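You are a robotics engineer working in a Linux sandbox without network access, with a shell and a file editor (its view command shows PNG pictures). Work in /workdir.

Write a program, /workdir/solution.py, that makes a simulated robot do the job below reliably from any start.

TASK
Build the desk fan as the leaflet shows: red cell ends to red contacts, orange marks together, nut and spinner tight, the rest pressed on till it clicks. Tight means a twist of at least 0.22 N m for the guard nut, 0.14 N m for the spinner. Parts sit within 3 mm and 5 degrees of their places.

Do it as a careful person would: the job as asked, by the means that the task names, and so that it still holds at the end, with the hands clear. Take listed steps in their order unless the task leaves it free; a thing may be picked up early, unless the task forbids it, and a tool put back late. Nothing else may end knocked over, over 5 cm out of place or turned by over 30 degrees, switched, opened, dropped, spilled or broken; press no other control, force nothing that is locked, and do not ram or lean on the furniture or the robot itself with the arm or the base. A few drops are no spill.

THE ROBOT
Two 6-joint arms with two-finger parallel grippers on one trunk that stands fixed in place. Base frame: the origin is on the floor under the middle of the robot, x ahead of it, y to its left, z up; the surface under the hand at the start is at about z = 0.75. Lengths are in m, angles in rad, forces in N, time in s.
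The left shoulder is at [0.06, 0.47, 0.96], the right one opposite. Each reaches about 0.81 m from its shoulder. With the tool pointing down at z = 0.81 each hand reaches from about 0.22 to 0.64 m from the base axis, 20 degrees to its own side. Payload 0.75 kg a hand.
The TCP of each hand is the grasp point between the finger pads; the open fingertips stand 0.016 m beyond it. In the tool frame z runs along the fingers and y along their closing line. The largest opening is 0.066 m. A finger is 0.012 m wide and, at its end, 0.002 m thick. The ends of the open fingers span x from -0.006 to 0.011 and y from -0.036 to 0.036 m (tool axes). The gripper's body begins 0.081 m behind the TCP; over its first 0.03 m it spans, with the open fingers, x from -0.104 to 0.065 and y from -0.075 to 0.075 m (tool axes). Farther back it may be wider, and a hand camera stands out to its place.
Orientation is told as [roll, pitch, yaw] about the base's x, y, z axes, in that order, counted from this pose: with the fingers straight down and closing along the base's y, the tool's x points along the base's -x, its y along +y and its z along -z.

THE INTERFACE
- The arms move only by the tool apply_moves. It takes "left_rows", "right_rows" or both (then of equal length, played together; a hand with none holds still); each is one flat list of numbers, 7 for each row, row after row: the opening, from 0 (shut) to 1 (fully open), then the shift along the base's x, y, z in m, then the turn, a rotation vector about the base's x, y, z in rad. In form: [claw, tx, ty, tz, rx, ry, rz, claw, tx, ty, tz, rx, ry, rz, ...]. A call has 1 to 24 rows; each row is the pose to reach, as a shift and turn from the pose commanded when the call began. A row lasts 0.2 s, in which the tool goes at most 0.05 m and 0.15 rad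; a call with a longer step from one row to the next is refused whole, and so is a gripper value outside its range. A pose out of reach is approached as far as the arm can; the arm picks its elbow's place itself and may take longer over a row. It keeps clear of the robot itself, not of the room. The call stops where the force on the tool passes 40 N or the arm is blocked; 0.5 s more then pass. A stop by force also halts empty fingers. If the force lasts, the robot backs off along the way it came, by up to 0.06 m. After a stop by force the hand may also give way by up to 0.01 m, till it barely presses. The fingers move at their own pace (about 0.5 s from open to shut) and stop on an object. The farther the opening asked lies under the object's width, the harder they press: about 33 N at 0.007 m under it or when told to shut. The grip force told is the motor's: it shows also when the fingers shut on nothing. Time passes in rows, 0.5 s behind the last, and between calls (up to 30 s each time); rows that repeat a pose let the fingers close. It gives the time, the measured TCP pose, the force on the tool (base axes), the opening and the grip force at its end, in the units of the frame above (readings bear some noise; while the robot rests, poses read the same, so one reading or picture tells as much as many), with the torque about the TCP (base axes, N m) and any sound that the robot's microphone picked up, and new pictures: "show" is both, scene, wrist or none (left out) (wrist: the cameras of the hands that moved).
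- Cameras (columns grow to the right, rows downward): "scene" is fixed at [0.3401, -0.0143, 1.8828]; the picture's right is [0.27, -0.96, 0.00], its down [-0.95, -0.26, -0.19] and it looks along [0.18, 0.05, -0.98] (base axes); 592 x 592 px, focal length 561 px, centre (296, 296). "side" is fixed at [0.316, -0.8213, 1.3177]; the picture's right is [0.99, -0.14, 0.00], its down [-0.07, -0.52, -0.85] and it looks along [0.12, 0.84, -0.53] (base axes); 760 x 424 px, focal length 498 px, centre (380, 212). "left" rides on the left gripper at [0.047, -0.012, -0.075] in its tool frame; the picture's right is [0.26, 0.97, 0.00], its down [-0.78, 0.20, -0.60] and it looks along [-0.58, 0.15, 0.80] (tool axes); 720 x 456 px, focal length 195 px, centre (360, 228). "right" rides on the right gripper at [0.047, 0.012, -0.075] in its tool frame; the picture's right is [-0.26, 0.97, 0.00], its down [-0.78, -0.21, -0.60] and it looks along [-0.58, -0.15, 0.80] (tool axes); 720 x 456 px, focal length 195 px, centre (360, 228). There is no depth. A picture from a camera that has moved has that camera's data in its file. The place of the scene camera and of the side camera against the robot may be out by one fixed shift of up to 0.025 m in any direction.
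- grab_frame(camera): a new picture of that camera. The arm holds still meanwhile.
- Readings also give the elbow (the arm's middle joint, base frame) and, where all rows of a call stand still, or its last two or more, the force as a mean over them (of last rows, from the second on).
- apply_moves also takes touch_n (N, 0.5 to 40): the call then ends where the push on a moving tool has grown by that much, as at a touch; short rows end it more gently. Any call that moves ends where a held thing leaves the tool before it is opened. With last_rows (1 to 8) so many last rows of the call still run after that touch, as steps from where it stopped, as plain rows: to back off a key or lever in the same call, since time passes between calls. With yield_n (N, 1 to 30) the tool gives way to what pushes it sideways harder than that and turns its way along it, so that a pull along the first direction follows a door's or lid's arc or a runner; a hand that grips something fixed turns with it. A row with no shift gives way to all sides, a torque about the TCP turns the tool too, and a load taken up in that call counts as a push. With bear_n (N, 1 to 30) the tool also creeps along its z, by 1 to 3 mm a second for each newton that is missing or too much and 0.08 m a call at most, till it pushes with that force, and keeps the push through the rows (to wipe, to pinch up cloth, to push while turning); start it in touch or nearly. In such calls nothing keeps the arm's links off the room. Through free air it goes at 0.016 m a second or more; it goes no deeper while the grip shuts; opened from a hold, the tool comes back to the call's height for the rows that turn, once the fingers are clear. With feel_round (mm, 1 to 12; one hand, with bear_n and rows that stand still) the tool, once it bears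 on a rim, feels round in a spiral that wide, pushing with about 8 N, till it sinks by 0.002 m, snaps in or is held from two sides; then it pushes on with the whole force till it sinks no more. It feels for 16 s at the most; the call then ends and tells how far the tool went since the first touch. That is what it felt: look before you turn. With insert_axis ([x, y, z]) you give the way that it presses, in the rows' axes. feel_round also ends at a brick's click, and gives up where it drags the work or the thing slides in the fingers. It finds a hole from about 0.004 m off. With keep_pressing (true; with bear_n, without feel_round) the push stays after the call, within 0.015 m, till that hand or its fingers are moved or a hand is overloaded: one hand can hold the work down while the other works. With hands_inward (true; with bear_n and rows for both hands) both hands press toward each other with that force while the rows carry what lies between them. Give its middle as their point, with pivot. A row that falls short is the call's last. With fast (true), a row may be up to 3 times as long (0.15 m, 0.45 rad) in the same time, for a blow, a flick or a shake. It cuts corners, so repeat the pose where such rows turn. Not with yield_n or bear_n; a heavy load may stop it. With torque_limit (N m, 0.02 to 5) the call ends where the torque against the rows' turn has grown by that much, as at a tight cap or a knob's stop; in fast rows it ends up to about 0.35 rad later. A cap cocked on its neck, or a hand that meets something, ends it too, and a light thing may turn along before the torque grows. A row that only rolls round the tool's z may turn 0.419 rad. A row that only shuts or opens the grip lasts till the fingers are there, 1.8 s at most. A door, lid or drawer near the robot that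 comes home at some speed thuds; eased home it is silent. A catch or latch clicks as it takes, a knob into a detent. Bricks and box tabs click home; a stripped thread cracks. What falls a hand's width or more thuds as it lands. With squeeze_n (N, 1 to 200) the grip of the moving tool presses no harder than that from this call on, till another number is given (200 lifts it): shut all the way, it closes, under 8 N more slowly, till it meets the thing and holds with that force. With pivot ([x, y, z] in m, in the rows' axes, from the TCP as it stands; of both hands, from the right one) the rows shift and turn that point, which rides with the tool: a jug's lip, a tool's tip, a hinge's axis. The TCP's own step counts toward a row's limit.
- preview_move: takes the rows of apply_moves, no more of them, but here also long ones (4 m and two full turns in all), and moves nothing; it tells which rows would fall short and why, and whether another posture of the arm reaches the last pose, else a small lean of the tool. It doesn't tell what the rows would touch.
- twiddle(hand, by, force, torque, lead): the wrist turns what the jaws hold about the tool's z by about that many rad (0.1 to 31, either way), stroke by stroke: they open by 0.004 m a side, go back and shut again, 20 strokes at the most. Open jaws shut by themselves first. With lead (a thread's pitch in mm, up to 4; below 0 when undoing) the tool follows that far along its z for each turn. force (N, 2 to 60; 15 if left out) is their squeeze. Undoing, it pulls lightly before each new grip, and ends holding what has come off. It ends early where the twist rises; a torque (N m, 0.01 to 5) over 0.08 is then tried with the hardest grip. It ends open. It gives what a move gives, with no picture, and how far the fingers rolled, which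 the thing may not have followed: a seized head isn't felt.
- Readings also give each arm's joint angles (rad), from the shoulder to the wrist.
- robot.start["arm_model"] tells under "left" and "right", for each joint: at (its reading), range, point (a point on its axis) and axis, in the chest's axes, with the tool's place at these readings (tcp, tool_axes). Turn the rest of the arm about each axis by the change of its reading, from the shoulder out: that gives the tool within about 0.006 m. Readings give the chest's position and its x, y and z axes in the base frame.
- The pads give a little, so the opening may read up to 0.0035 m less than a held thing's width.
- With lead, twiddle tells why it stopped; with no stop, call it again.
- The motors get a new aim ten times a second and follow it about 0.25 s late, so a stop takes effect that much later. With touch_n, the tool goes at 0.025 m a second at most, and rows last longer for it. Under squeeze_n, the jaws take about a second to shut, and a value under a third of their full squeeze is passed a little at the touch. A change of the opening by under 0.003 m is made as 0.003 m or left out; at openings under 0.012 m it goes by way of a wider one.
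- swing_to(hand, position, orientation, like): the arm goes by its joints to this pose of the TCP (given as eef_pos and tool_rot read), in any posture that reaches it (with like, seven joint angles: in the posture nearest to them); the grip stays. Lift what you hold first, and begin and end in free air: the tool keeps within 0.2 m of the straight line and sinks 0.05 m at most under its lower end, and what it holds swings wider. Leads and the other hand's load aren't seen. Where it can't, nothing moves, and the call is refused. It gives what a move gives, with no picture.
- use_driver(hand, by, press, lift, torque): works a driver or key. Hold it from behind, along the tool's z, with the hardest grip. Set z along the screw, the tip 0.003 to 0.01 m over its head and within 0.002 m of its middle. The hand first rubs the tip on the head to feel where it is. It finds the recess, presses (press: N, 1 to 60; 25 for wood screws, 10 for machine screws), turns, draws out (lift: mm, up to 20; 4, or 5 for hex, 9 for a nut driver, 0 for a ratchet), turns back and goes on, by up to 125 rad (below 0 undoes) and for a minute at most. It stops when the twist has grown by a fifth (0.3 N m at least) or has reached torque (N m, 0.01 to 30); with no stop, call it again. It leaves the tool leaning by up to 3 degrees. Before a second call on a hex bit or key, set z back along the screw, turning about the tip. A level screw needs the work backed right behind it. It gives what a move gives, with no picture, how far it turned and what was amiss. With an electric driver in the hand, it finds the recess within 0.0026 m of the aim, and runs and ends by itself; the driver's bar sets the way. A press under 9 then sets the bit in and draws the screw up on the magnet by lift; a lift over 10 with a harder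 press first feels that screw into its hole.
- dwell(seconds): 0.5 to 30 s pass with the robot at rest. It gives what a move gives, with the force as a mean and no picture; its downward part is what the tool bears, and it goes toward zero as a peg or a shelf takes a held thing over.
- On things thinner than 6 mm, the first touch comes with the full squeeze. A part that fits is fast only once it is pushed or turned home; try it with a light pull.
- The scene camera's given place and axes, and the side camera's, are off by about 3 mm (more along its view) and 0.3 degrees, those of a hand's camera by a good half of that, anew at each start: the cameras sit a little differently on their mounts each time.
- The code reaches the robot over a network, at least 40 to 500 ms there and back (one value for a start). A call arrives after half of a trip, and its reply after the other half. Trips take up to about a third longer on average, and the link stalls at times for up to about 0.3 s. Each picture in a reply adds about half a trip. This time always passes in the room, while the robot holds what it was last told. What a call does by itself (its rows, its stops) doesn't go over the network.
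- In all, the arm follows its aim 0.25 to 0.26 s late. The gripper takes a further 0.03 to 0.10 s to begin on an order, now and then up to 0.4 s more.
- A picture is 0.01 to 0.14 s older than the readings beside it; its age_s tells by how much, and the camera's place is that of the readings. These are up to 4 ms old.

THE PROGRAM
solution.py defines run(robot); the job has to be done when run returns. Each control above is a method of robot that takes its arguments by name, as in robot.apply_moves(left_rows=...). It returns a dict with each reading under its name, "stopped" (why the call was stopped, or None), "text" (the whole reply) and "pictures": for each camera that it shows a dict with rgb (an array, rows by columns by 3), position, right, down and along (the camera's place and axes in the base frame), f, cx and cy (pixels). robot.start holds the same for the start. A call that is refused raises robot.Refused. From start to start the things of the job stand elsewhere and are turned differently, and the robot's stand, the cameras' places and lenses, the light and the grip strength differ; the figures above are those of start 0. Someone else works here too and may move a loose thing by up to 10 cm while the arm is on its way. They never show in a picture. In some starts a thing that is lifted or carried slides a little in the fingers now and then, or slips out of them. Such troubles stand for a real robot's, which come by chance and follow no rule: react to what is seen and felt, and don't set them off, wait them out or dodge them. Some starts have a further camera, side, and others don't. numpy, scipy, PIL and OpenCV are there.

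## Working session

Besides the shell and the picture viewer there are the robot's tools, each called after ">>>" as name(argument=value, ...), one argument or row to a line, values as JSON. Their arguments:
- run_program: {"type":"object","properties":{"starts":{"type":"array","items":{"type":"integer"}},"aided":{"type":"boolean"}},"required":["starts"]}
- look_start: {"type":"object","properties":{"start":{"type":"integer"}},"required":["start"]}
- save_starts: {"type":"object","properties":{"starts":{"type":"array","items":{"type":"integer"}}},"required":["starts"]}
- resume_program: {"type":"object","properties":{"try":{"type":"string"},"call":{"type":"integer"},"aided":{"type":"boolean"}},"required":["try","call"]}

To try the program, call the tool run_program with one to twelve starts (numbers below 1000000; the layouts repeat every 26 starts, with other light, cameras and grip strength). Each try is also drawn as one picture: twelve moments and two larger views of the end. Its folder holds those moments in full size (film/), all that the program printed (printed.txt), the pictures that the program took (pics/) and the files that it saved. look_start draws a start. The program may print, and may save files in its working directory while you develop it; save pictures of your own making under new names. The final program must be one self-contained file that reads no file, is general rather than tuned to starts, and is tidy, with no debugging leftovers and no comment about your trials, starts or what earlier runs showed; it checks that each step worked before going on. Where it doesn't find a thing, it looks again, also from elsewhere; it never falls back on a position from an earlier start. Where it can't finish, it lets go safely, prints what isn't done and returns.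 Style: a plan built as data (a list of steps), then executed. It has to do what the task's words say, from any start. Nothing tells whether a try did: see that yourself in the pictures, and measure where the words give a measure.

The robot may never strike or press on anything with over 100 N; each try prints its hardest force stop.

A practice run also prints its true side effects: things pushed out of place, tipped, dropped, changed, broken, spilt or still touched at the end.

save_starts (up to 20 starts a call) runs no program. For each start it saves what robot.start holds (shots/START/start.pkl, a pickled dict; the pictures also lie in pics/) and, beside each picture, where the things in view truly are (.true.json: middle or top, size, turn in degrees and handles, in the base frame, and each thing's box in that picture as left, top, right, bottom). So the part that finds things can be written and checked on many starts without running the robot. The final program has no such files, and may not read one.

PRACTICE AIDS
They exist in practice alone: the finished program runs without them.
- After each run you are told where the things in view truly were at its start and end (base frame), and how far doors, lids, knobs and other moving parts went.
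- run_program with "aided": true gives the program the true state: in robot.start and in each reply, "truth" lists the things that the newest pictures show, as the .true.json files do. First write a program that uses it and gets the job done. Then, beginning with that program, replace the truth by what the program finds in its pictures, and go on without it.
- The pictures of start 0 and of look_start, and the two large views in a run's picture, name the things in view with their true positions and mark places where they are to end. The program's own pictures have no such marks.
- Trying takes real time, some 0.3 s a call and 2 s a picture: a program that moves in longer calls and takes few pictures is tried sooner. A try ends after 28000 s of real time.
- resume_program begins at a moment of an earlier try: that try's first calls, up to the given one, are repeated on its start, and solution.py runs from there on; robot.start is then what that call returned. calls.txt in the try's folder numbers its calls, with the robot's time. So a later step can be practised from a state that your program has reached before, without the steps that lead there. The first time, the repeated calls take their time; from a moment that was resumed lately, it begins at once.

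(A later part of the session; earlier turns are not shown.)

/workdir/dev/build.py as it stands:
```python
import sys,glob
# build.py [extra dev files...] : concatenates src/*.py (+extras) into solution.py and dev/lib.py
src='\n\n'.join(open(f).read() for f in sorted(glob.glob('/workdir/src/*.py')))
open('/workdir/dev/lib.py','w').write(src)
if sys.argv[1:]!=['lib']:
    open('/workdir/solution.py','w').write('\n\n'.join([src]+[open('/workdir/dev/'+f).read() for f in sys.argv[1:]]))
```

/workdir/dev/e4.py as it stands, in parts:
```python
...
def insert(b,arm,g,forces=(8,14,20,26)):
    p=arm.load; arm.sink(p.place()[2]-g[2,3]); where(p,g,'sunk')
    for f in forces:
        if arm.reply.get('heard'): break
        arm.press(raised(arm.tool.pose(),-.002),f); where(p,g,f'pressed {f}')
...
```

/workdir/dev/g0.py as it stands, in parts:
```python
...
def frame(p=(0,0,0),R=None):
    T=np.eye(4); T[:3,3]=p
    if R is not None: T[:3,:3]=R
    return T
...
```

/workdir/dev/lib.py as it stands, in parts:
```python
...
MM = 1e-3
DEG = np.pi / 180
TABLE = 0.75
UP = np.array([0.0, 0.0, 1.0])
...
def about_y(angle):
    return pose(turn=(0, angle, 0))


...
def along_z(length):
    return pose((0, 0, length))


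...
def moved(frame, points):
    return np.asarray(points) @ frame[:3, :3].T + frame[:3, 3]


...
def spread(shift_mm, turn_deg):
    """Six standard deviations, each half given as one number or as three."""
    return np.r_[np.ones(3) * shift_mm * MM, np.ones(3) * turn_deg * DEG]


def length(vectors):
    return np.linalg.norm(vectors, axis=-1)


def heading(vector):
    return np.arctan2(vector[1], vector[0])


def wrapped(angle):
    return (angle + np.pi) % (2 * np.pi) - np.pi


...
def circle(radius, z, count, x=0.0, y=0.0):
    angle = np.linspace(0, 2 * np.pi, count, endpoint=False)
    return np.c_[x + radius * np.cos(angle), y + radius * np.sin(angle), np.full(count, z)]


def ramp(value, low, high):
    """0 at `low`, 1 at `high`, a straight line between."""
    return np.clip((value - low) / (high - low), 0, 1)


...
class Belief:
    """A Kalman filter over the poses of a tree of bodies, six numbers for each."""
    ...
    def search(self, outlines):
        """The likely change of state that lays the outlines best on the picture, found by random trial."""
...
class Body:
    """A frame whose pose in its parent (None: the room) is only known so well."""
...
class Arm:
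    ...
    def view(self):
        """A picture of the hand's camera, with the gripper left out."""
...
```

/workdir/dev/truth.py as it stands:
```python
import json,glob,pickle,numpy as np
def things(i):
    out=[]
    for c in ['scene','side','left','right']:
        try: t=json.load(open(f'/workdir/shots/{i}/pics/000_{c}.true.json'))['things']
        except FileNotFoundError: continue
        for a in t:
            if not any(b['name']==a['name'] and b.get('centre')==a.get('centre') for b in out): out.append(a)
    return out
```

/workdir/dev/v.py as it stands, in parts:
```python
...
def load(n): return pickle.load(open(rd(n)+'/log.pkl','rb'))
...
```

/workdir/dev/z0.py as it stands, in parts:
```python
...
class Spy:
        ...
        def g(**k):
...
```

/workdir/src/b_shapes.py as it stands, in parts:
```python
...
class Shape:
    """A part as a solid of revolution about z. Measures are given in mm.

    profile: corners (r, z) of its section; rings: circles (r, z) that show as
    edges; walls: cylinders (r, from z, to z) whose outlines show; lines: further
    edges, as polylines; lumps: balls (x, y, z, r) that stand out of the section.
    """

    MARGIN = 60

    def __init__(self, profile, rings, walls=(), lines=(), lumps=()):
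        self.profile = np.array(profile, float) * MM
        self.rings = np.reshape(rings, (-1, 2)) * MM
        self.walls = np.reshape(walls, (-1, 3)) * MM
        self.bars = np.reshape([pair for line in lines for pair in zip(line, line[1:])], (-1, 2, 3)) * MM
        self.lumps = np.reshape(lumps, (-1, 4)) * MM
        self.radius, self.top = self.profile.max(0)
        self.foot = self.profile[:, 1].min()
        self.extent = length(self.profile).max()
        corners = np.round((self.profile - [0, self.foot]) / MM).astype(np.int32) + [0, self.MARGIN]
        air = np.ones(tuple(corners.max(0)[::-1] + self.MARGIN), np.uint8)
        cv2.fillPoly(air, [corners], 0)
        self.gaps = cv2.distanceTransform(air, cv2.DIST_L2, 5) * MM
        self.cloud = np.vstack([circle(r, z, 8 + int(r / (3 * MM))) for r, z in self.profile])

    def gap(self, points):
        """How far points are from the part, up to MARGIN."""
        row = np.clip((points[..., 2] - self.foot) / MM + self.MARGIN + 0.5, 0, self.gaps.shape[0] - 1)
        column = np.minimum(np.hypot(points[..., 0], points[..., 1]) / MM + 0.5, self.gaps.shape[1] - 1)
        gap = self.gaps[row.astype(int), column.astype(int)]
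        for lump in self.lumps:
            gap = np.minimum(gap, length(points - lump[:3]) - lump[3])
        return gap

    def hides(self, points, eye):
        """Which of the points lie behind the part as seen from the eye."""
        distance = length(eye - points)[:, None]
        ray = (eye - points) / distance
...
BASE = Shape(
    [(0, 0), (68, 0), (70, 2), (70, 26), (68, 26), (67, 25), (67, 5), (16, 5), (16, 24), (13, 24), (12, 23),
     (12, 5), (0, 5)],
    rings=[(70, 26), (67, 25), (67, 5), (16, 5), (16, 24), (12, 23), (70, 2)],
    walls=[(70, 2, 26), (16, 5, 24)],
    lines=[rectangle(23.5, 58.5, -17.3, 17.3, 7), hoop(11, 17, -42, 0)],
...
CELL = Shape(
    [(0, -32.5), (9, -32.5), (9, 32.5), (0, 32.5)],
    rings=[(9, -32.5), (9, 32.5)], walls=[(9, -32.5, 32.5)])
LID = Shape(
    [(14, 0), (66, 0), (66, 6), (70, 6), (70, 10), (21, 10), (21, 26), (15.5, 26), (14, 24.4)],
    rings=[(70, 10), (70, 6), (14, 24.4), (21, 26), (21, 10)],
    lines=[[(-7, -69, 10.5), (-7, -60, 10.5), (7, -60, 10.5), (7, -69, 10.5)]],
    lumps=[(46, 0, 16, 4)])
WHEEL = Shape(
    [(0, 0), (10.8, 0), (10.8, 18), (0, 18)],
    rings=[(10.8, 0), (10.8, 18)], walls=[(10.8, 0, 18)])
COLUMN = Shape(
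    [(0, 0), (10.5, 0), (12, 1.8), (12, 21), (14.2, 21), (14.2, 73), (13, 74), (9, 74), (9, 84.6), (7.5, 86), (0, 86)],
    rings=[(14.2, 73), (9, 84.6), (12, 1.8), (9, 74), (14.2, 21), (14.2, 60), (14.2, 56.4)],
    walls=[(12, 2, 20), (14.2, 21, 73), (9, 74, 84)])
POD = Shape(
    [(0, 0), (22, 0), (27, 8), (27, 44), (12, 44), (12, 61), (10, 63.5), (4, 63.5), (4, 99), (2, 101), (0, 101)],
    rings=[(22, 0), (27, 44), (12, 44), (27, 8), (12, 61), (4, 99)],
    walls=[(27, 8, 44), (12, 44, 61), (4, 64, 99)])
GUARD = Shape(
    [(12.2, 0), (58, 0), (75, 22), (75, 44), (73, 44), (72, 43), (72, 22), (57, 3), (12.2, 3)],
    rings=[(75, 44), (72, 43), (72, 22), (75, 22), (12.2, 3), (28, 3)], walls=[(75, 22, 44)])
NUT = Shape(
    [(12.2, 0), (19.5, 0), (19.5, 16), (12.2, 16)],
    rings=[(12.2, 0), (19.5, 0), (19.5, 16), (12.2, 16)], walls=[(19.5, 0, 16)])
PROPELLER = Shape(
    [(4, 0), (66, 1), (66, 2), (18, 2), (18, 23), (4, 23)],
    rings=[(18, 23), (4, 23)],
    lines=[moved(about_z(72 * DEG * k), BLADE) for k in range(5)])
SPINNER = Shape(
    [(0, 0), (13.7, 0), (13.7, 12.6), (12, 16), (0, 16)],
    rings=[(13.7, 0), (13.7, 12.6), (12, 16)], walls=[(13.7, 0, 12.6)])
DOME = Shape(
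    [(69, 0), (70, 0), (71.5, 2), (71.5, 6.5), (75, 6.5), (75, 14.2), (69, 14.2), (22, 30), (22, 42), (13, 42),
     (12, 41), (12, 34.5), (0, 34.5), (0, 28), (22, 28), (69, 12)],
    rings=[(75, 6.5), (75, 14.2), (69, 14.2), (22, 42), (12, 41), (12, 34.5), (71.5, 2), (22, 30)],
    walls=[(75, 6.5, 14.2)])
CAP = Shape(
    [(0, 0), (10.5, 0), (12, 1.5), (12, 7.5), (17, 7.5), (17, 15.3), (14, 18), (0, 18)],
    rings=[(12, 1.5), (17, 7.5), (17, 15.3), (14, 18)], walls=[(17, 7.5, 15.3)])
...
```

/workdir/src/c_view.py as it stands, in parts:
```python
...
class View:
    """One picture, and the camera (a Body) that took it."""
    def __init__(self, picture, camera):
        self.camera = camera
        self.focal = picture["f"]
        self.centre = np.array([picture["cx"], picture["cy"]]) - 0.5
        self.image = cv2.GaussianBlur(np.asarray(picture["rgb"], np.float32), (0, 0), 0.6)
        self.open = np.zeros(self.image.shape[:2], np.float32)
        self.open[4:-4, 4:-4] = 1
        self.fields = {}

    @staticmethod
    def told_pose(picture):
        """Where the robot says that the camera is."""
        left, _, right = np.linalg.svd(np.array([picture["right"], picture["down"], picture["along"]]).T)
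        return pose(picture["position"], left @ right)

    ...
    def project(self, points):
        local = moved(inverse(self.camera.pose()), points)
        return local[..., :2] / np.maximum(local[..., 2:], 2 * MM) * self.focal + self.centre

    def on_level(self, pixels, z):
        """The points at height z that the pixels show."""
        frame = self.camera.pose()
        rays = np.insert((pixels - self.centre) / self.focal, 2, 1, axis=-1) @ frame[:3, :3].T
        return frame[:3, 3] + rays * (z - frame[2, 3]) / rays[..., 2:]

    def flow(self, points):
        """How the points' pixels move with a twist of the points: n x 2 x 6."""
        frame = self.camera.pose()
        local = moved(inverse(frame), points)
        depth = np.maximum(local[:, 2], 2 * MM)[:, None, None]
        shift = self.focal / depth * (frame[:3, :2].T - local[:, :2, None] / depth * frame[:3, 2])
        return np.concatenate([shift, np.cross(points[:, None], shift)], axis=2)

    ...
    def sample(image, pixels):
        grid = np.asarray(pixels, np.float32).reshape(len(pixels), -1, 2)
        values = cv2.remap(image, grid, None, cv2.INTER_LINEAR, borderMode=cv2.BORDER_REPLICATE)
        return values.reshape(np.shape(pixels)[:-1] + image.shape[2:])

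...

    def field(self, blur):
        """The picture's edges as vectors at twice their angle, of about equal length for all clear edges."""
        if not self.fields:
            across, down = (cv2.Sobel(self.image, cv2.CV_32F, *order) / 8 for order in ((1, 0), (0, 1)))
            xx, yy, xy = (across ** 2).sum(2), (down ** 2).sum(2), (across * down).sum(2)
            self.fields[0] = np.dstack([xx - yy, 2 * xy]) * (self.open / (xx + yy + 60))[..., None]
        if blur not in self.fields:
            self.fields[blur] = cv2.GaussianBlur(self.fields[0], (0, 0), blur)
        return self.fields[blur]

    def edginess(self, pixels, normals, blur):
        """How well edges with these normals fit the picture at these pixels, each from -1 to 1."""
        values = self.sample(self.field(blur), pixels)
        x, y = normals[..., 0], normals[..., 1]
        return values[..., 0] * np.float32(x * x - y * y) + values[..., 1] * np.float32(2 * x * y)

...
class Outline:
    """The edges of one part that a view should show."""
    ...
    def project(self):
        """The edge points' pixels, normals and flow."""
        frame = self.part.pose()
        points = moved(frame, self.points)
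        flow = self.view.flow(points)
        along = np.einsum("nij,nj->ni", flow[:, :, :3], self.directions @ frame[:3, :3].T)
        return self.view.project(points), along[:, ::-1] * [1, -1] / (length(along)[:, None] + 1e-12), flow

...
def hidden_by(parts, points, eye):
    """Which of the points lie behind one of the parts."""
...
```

View /tmp/a.png

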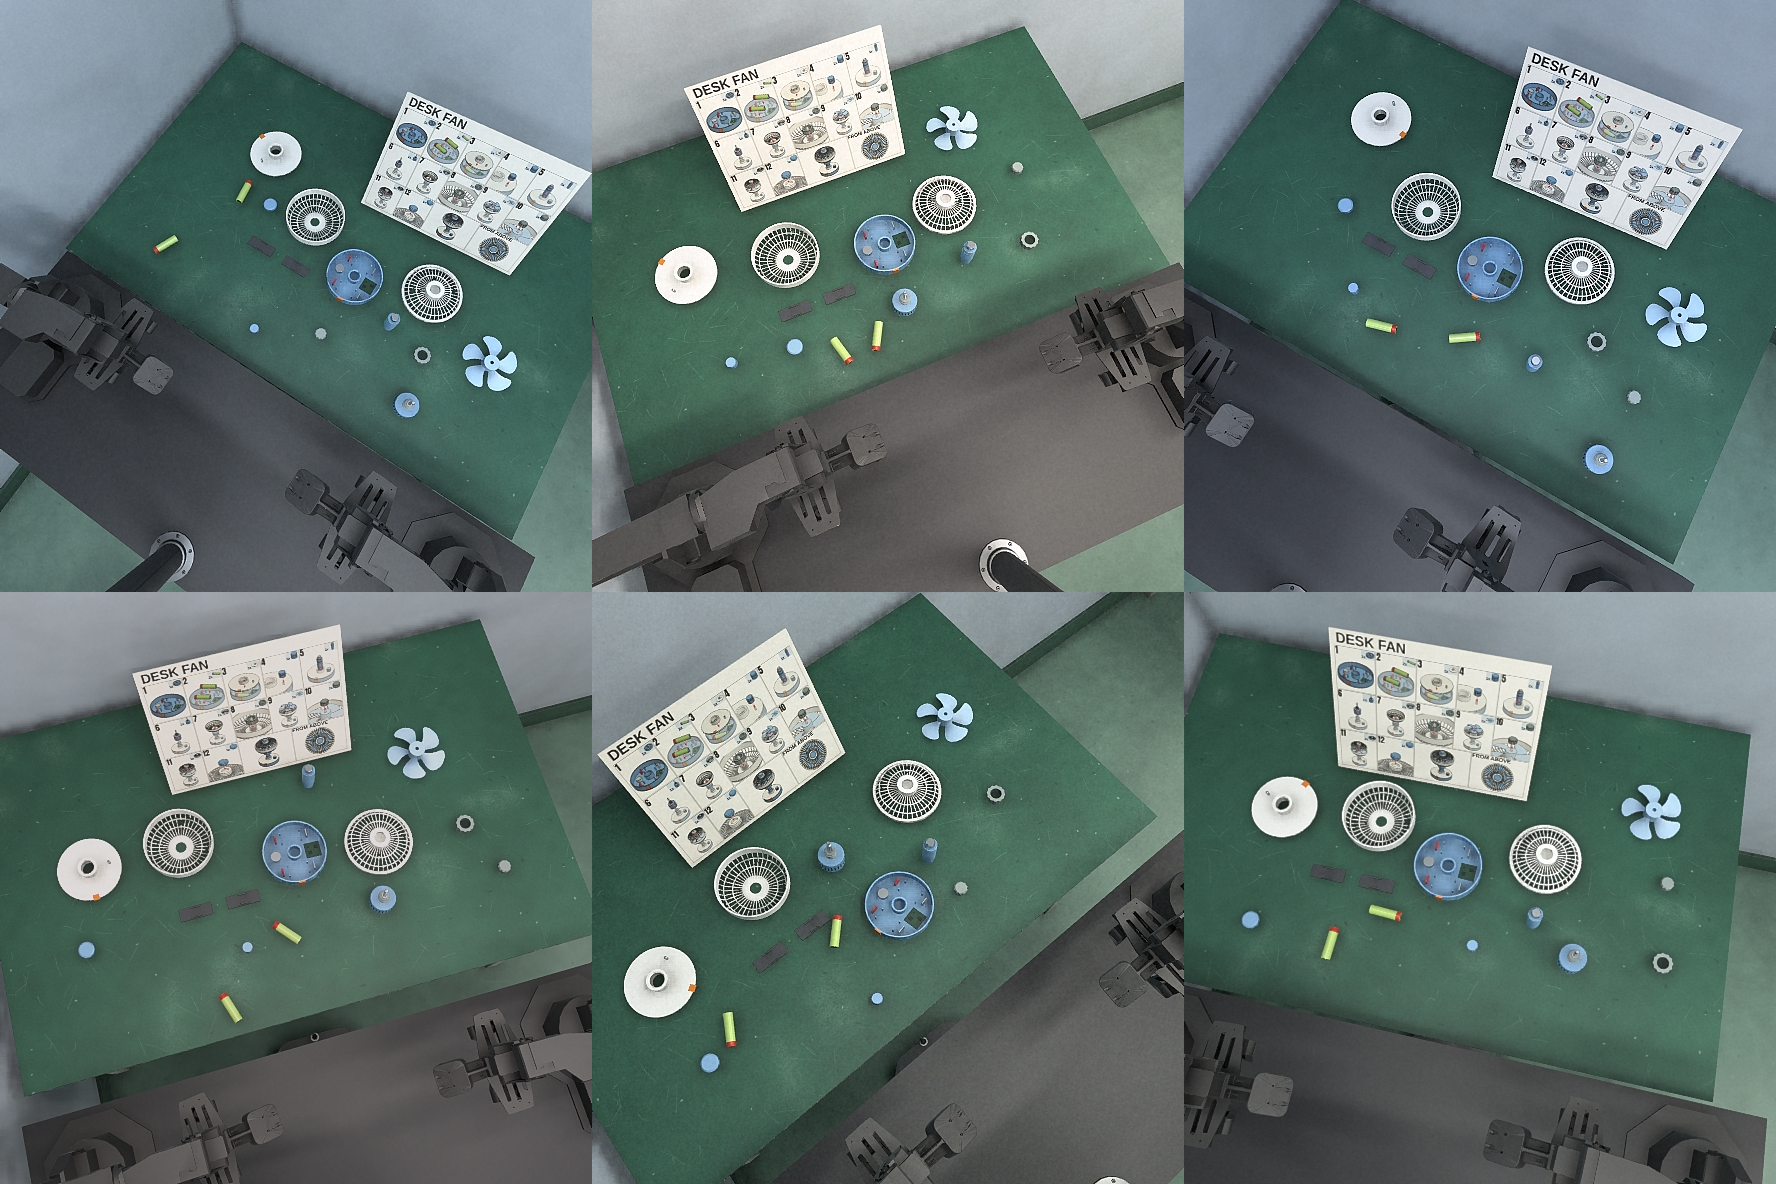

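```bash
cd /workdir && python - <<'E'
import re
s=open('src/b_shapes.py').read()
s=s.replace('''    edges, as polylines; lumps: balls (x, y, z, r) that stand out of the section.
''','''    edges, as polylines; lumps: balls (x, y, z, r) that stand out of the section;
    paint: its main colour; marks: places (x, y, z, colour) that tell it from others.
''')
s=s.replace('def __init__(self, profile, rings, walls=(), lines=(), lumps=()):\n','def __init__(self, profile, rings, walls=(), lines=(), lumps=(), paint="pale", marks=()):\n        self.paint, self.marks = paint, marks\n')
s=s.replace('''for r, z in self.profile])

    def gap''','''for r, z in self.profile])
        z, r = np.nonzero(air == 0)
        random = np.random.default_rng(0)
        some, angle = random.choice(len(r), 150, p=r / r.sum()), random.uniform(0, 2 * np.pi, 150)
        r, z = r[some] * MM, (z[some] - self.MARGIN) * MM + self.foot
        self.filling = np.c_[r * np.cos(angle), r * np.sin(angle), z]
        self.middle = z.mean()

    def resting(self, x, y, tilt=0.0, direction=0.0):
        """The part's pose on the table, with its middle over (x, y) and its axis tilted toward the direction."""
        height = np.max(self.profile @ [np.sin(tilt), -np.cos(tilt)]) + self.middle * np.cos(tilt)
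        return pose((x, y, TABLE + height), direction * UP) @ about_y(tilt) @ along_z(-self.middle)

    def gap''')
def add(name,extra):
    global s
    m=re.search(r'^'+name+r' = Shape\(\n(?:    .*\n)+',s,re.M); t=m.group(0)
    s=s.replace(t,t[:-2]+',\n    '+extra+')\n')
add('BASE','''paint="blue", marks=[(-35, -38, 20, "red"), (-35, 38, 20, "red"), (0, -71.5, 25, "red"), (-42, 0, 17, "pale"),
                         (50, -10, 7, "green"), (32, 10, 7, "green")]''')
add('CELL','paint="lime", marks=[(0, 0, -29, "red"), (0, 0, 25, "lime")]')
add('LID','marks=[(-3, -66, 10.5, "red"), (3, -66, 10.5, "red")]')
for n in('WHEEL','COLUMN','POD','CAP'): add(n,'paint="blue"')
add('PROPELLER','paint="bluish"')
add('GUARD','marks=[(0, 0, 2, "green")]')
add('DOME','marks=[(0, 0, 38, "pale")]')
open('src/b_shapes.py','w').write(s)
s=open('src/c_view.py').read()
s=s.replace('''        self.fields = {}
''','''        self.fields, self.paints = {}, {}
''')
s=s.replace('''    def field(self, blur):''','''    def paint(self, name):
        """How far each pixel has the named colour, from 0 to 1."""
        if not self.paints:
            light = self.image[..., 1] + 4
            red, blue = (np.log((self.image[..., channel] + 4) / light) for channel in (0, 2))
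            self.paints = {
                "green": ramp(red + blue, -0.14, -0.26) * ramp(red - blue, 0.1, 0) * ramp(blue, 0.04, -0.03),
                "blue": ramp(blue, -0.02, 0.07) * ramp(blue - red, 0.1, 0.22) * ramp(light, 45, 75),
                "bluish": ramp(blue, -0.08, -0.02) * ramp(blue - red, -0.04, 0.08) * ramp(light, 110, 150),
                "pale": ramp(np.hypot(red, blue), 0.24, 0.14) * ramp(light, 85, 120),
                "lime": ramp(red - blue, 0.08, 0.2) * ramp(red, 0.1, 0.02) * ramp(light, 80, 120),
                "red": ramp(red, 0.06, 0.35)}
        return self.paints[name]

    def field(self, blur):''')
open('src/c_view.py','w').write(s)
E
cat > src/f_find.py <<'E'
# ---------------------------------------------------------------- finding parts in a picture

GRID = 3 * MM
MAP = np.stack(np.meshgrid(np.arange(0.12, 0.92, GRID), np.arange(-0.72, 0.72, GRID), indexing="ij"), -1)


def from_above(view, image, z):
    """What an image shows of the level z, laid out as MAP."""
    return view.sample(image * view.open, view.project(np.insert(MAP, 2, z, axis=-1)))


def blobs(view, shape, count=6):
    """Places where the picture shows a patch of the shape's colour and size, the likeliest first."""
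    chart = from_above(view, view.paint(shape.paint), TABLE + shape.middle)
    size = (shape.radius + min(shape.extent, 2 * shape.radius)) / 2 / GRID
    inner, outer = (cv2.GaussianBlur(chart, (0, 0), share * size) for share in (0.6, 0.95))
    response = inner - outer
    peaks = (response >= cv2.dilate(response, np.ones((7, 7)))) & (response > 0.02)
    return np.insert(MAP[peaks][np.argsort(-response[peaks])[:count]], 2, TABLE + shape.middle, axis=1)


def halo(pixels, margin):
    """Pixels all round the given ones, at this margin."""
    hull = cv2.convexHull(np.float32(pixels[:, None] + circle(margin, 0, 8)[:, :2]).reshape(-1, 2))[:, 0]
    hull = np.vstack([hull, hull[:1]])
    way = np.r_[0, np.cumsum(length(np.diff(hull, axis=0)))]
    return np.stack([np.interp(np.linspace(0, way[-1], 40), way, values) for values in hull.T], -1)


@dataclass
class Guess:
    """A pose that a part may have, and how much the picture looks like it, about 0 to 1."""
    shape: Shape
    frame: np.ndarray
    score: float = 0.0

    def pose(self):
        return self.frame

    def improved(self, view, others, reach=0.0, steps=1):
        """The best guess among this one's shifts on a level grid."""
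        shape, eye = self.shape, view.eye()
        shifts = np.stack(np.meshgrid(*[np.linspace(-reach, reach, steps)] * 2), -1).reshape(-1, 2)

        def shifted(points):
            return view.project(points) + np.einsum("nij,sj->sni", view.flow(points)[:, :, :2], shifts)

        def mean(values, pixels):
            shown = view.sample(view.open, pixels)
            return (values * shown).sum(1) / np.maximum(shown.sum(1), 0.5 * shown.shape[1])

        def painted(name, pixels):
            return mean(view.sample(view.paint(name), pixels), pixels)

        outline, filling = Outline(view, self, others), moved(self.frame, shape.filling)
        filling = filling[~hidden_by(others, filling, eye)]
        if min(len(outline.points), len(filling)) < 10:
            return Guess(shape, self.frame)
        edges, inside = shifted(moved(self.frame, outline.points)), shifted(filling)
        around = halo(view.project(moved(self.frame, shape.cloud)), 2.5) + (inside - view.project(filling))[:, :1]
        scores = [mean(view.edginess(edges, outline.project()[1], 0.7), edges) * 3.5,
                  painted(shape.paint, inside) - painted(shape.paint, around),
                  np.mean([painted(name, shifted(moved(self.frame, [np.multiply(point, MM)])))
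                           for *point, name in shape.marks] or [painted(shape.paint, inside)], axis=0)]
        score = sum(scores) / 4.5
        return Guess(shape, pose((*shifts[score.argmax()], 0)) @ self.frame, float(score.max()))


def attitudes(shape, fallen):
    """The ways, as (tilt, direction), in which a part may lie on the table."""
    upright = [(0, direction) for direction in range(0, {BASE: 360, LID: 360, PROPELLER: 72}.get(shape, 1), 6)]
    lying = [(90, direction) for direction in range(0, 360, 10)]
    if shape is CELL:
        return np.array(lying) * DEG
    return np.array(upright + fallen * ([(180, 0)] + lying * (shape.radius < 0.03))) * DEG


def sightings(view, shape, others, fallen=False):
    """The best guess for each patch of the picture that might be the part on the table."""
    found = []
    for place in blobs(view, shape):
        pixel, guesses = view.project(place), []
        if shape.radius > 0.03:
            rough = Guess(shape, shape.resting(*place[:2])).improved(view, others, 24 * MM, 25)
            if shape is not PROPELLER:
                pixel = view.project(moved(rough.frame, shape.middle * UP))
        for attitude in attitudes(shape, fallen):
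            height = moved(shape.resting(0, 0, *attitude), shape.middle * UP)[2]
            guess = Guess(shape, shape.resting(*view.on_level(pixel, height)[:2], *attitude))
            guesses.append(guess.improved(view, others, 8 * MM, 9))
        guesses.sort(key=lambda guess: -guess.score)
        found.append(max((guess.improved(view, others, 2 * MM, 9) for guess in guesses[:4]), key=lambda guess: guess.score))
    return sorted(found, key=lambda guess: -guess.score)
E
python dev/build.py lib && cat > dev/t17.py <<'E'
import sys,time; sys.path.insert(0,'dev')
from truth import *; from lib import *
N={'desk fan base':BASE,'battery cell':CELL,'base lid':LID,'speed wheel':WHEEL,'column':COLUMN,'motor pod':POD,'deep guard':GUARD,'guard nut':NUT,'propeller':PROPELLER,'spinner':SPINNER,'domed guard':DOME,'hub cap':CAP}
def test(tag,p,T):
    v=View(p,Body(Belief(),None,View.told_pose(p),spread(1,1))); s=tag+' '; t0=time.time()
    def who(g):
        a=min(T,key=lambda a:length(g.frame[:2,3]-a['centre'][:2])); return a if length(g.frame[:2,3]-a['centre'][:2])<.04 else {'name':'-'}
    for n,sh in N.items():
        G=sightings(v,sh,[]); good=[g for g in G if who(g)['name']==n]; bad=[g for g in G if who(g)['name']!=n]
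        s+=f"{n.split()[-1][:3] if n!='domed guard' else 'dom'} {good[0].score*100 if good else 0:.0f}/{bad[0].score*100 if bad else 0:.0f}{who(bad[0])['name'][-3:] if bad else ''}"
        if good and sh in(BASE,LID,CELL):
            e=wrapped(heading(good[0].frame[:3,2 if sh is CELL else 0])-who(good[0])['yaw']*DEG)/DEG
            if abs(e)>7: s+=f'!{e:.0f}'
        s+=' | '
    print(s,round(time.time()-t0))
if __name__=='__main__':
  for f in sorted(glob.glob('runs/037*/survey.pkl')):
    st,out=pickle.load(open(f,'rb')); test(f[14:16],out[0][1]['pictures']['scene'],[a for a in out[0][1]['truth'] if 'centre' in a])
E
python dev/t17.py
```

```text
Traceback (most recent call last):
  File "/workdir/dev/t17.py", line 18, in <module>
    st,out=pickle.load(open(f,'rb')); test(f[14:16],out[0][1]['pictures']['scene'],[a for a in out[0][1]['truth'] if 'centre' in a])
                                      ~~~~^^^^^^^^^^^^^^^^^^^^^^^^^^^^^^^^^^^^^^^^^^^^^^^^^^^^^^^^^^^^^^^^^^^^^^^^^^^^^^^^^^^^^^^^^^
  File "/workdir/dev/t17.py", line 9, in test
    G=sightings(v,sh,[]); good=[g for g in G if who(g)['name']==n]; bad=[g for g in G if who(g)['name']!=n]
  File "/workdir/dev/lib.py", line 854, in sightings
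    for attitude in attitudes(shape, fallen):
                    ~~~~~~~~~^^^^^^^^^^^^^^^
  File "/workdir/dev/lib.py", line 842, in attitudes
    return np.array(upright + fallen * ([(180, 0)] + lying * (shape.radius < 0.03))) * DEG
                                                     ~~~~~~^~~~~~~~~~~~~~~~~~~~~~~
TypeError: can't multiply sequence by non-int of type 'numpy.bool'
```

```bash
cd /workdir && python - <<'E'
s=open('src/f_find.py').read()
a=s.index('def attitudes'); b=s.index('def sightings')
s=s[:a]+'''def attitudes(shape, fallen):
    """The ways, as (tilt, direction), in which a part may lie on the table."""
    ways = [] if shape is CELL else [(0, direction) for direction in range(0, shape.period, 6)]
    if shape is CELL or fallen and shape.small:
        ways += [(90, direction) for direction in range(0, 360, 10)]
    if shape is not CELL and fallen:
        ways += [(180, direction) for direction in range(0, shape.period, 12)]
    return np.array(ways) * DEG


'''+s[b:]
s=s.replace('if shape.radius > 0.03:','if not shape.small:')
open('src/f_find.py','w').write(s)
s=open('src/b_shapes.py').read()
s=s.replace('''marks=()):
        self.paint, self.marks = paint, marks''','''marks=(), period=1):
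        self.paint, self.marks, self.period = paint, marks, period''')
s=s.replace('''that tell it from others.
''','''that tell it from others;
    period: after how many degrees of turning it looks the same again.
''')
s=s.replace('''        self.extent =''','''        self.small = self.radius < 30 * MM
        self.extent =''')
s=s.replace('(32, 10, 7, "green")])','(32, 10, 7, "green")], period=360)').replace('(3, -66, 10.5, "red")])','(3, -66, 10.5, "red")], period=360)').replace('paint="bluish")','paint="bluish", period=72)')
open('src/b_shapes.py','w').write(s)
E
python dev/build.py lib; python dev/t17.py
```

```text
1/ bas 97/39ler | cel 84/0 | lid 107/58ard | whe 109/72cap | col 90/63eel | pod 87/48- | gua 104/66ard | nut 0/51- | pro 98/42lid | spi 101/68pod | dom 104/84lid | cap 109/85umn |  4
13 bas 98/29ler | cel 92/27- | lid 107/53ard | whe 107/68cap | col 71/77cap | pod 75/43ase | gua 103/59ard | nut 0/59- | pro 90/47ase | spi 91/85pod | dom 102/80lid | cap 110/68- |  4
21 bas 97/40ler | cel 88/0 | lid 106/55ard | whe 106/72umn | col 96/64cap | pod 91/48ase | gua 102/65ard | nut 0/51- | pro 98/41lid | spi 97/71pod | dom 104/83lid | cap 109/90umn |  4
22 bas 98/35ler | cel 96/20- | lid 107/54ard | whe 106/71umn | col 79/74cap | pod 79/43- | gua 104/67ard | nut 0/66- | pro 96/41ase | spi 98/82pod | dom 105/77lid | cap 110/78ler |  4
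29 bas 102/35ler | cel 96/26- | lid 108/52ard | whe 110/67cap | col 73/78cap | pod 77/44- | gua 102/62lid | nut 0/50- | pro 92/44ase | spi 95/68pod | dom 104/72lid | cap 110/75- |  3
43 bas 101/39ler | cel 95/27- | lid 110/59ard | whe 110/70umn | col 83/66cap | pod 83/49- | gua 108/68ard | nut 0/50pod | pro 98/44ase | spi 97/85pod | dom 108/82lid | cap 110/79- |  4
```

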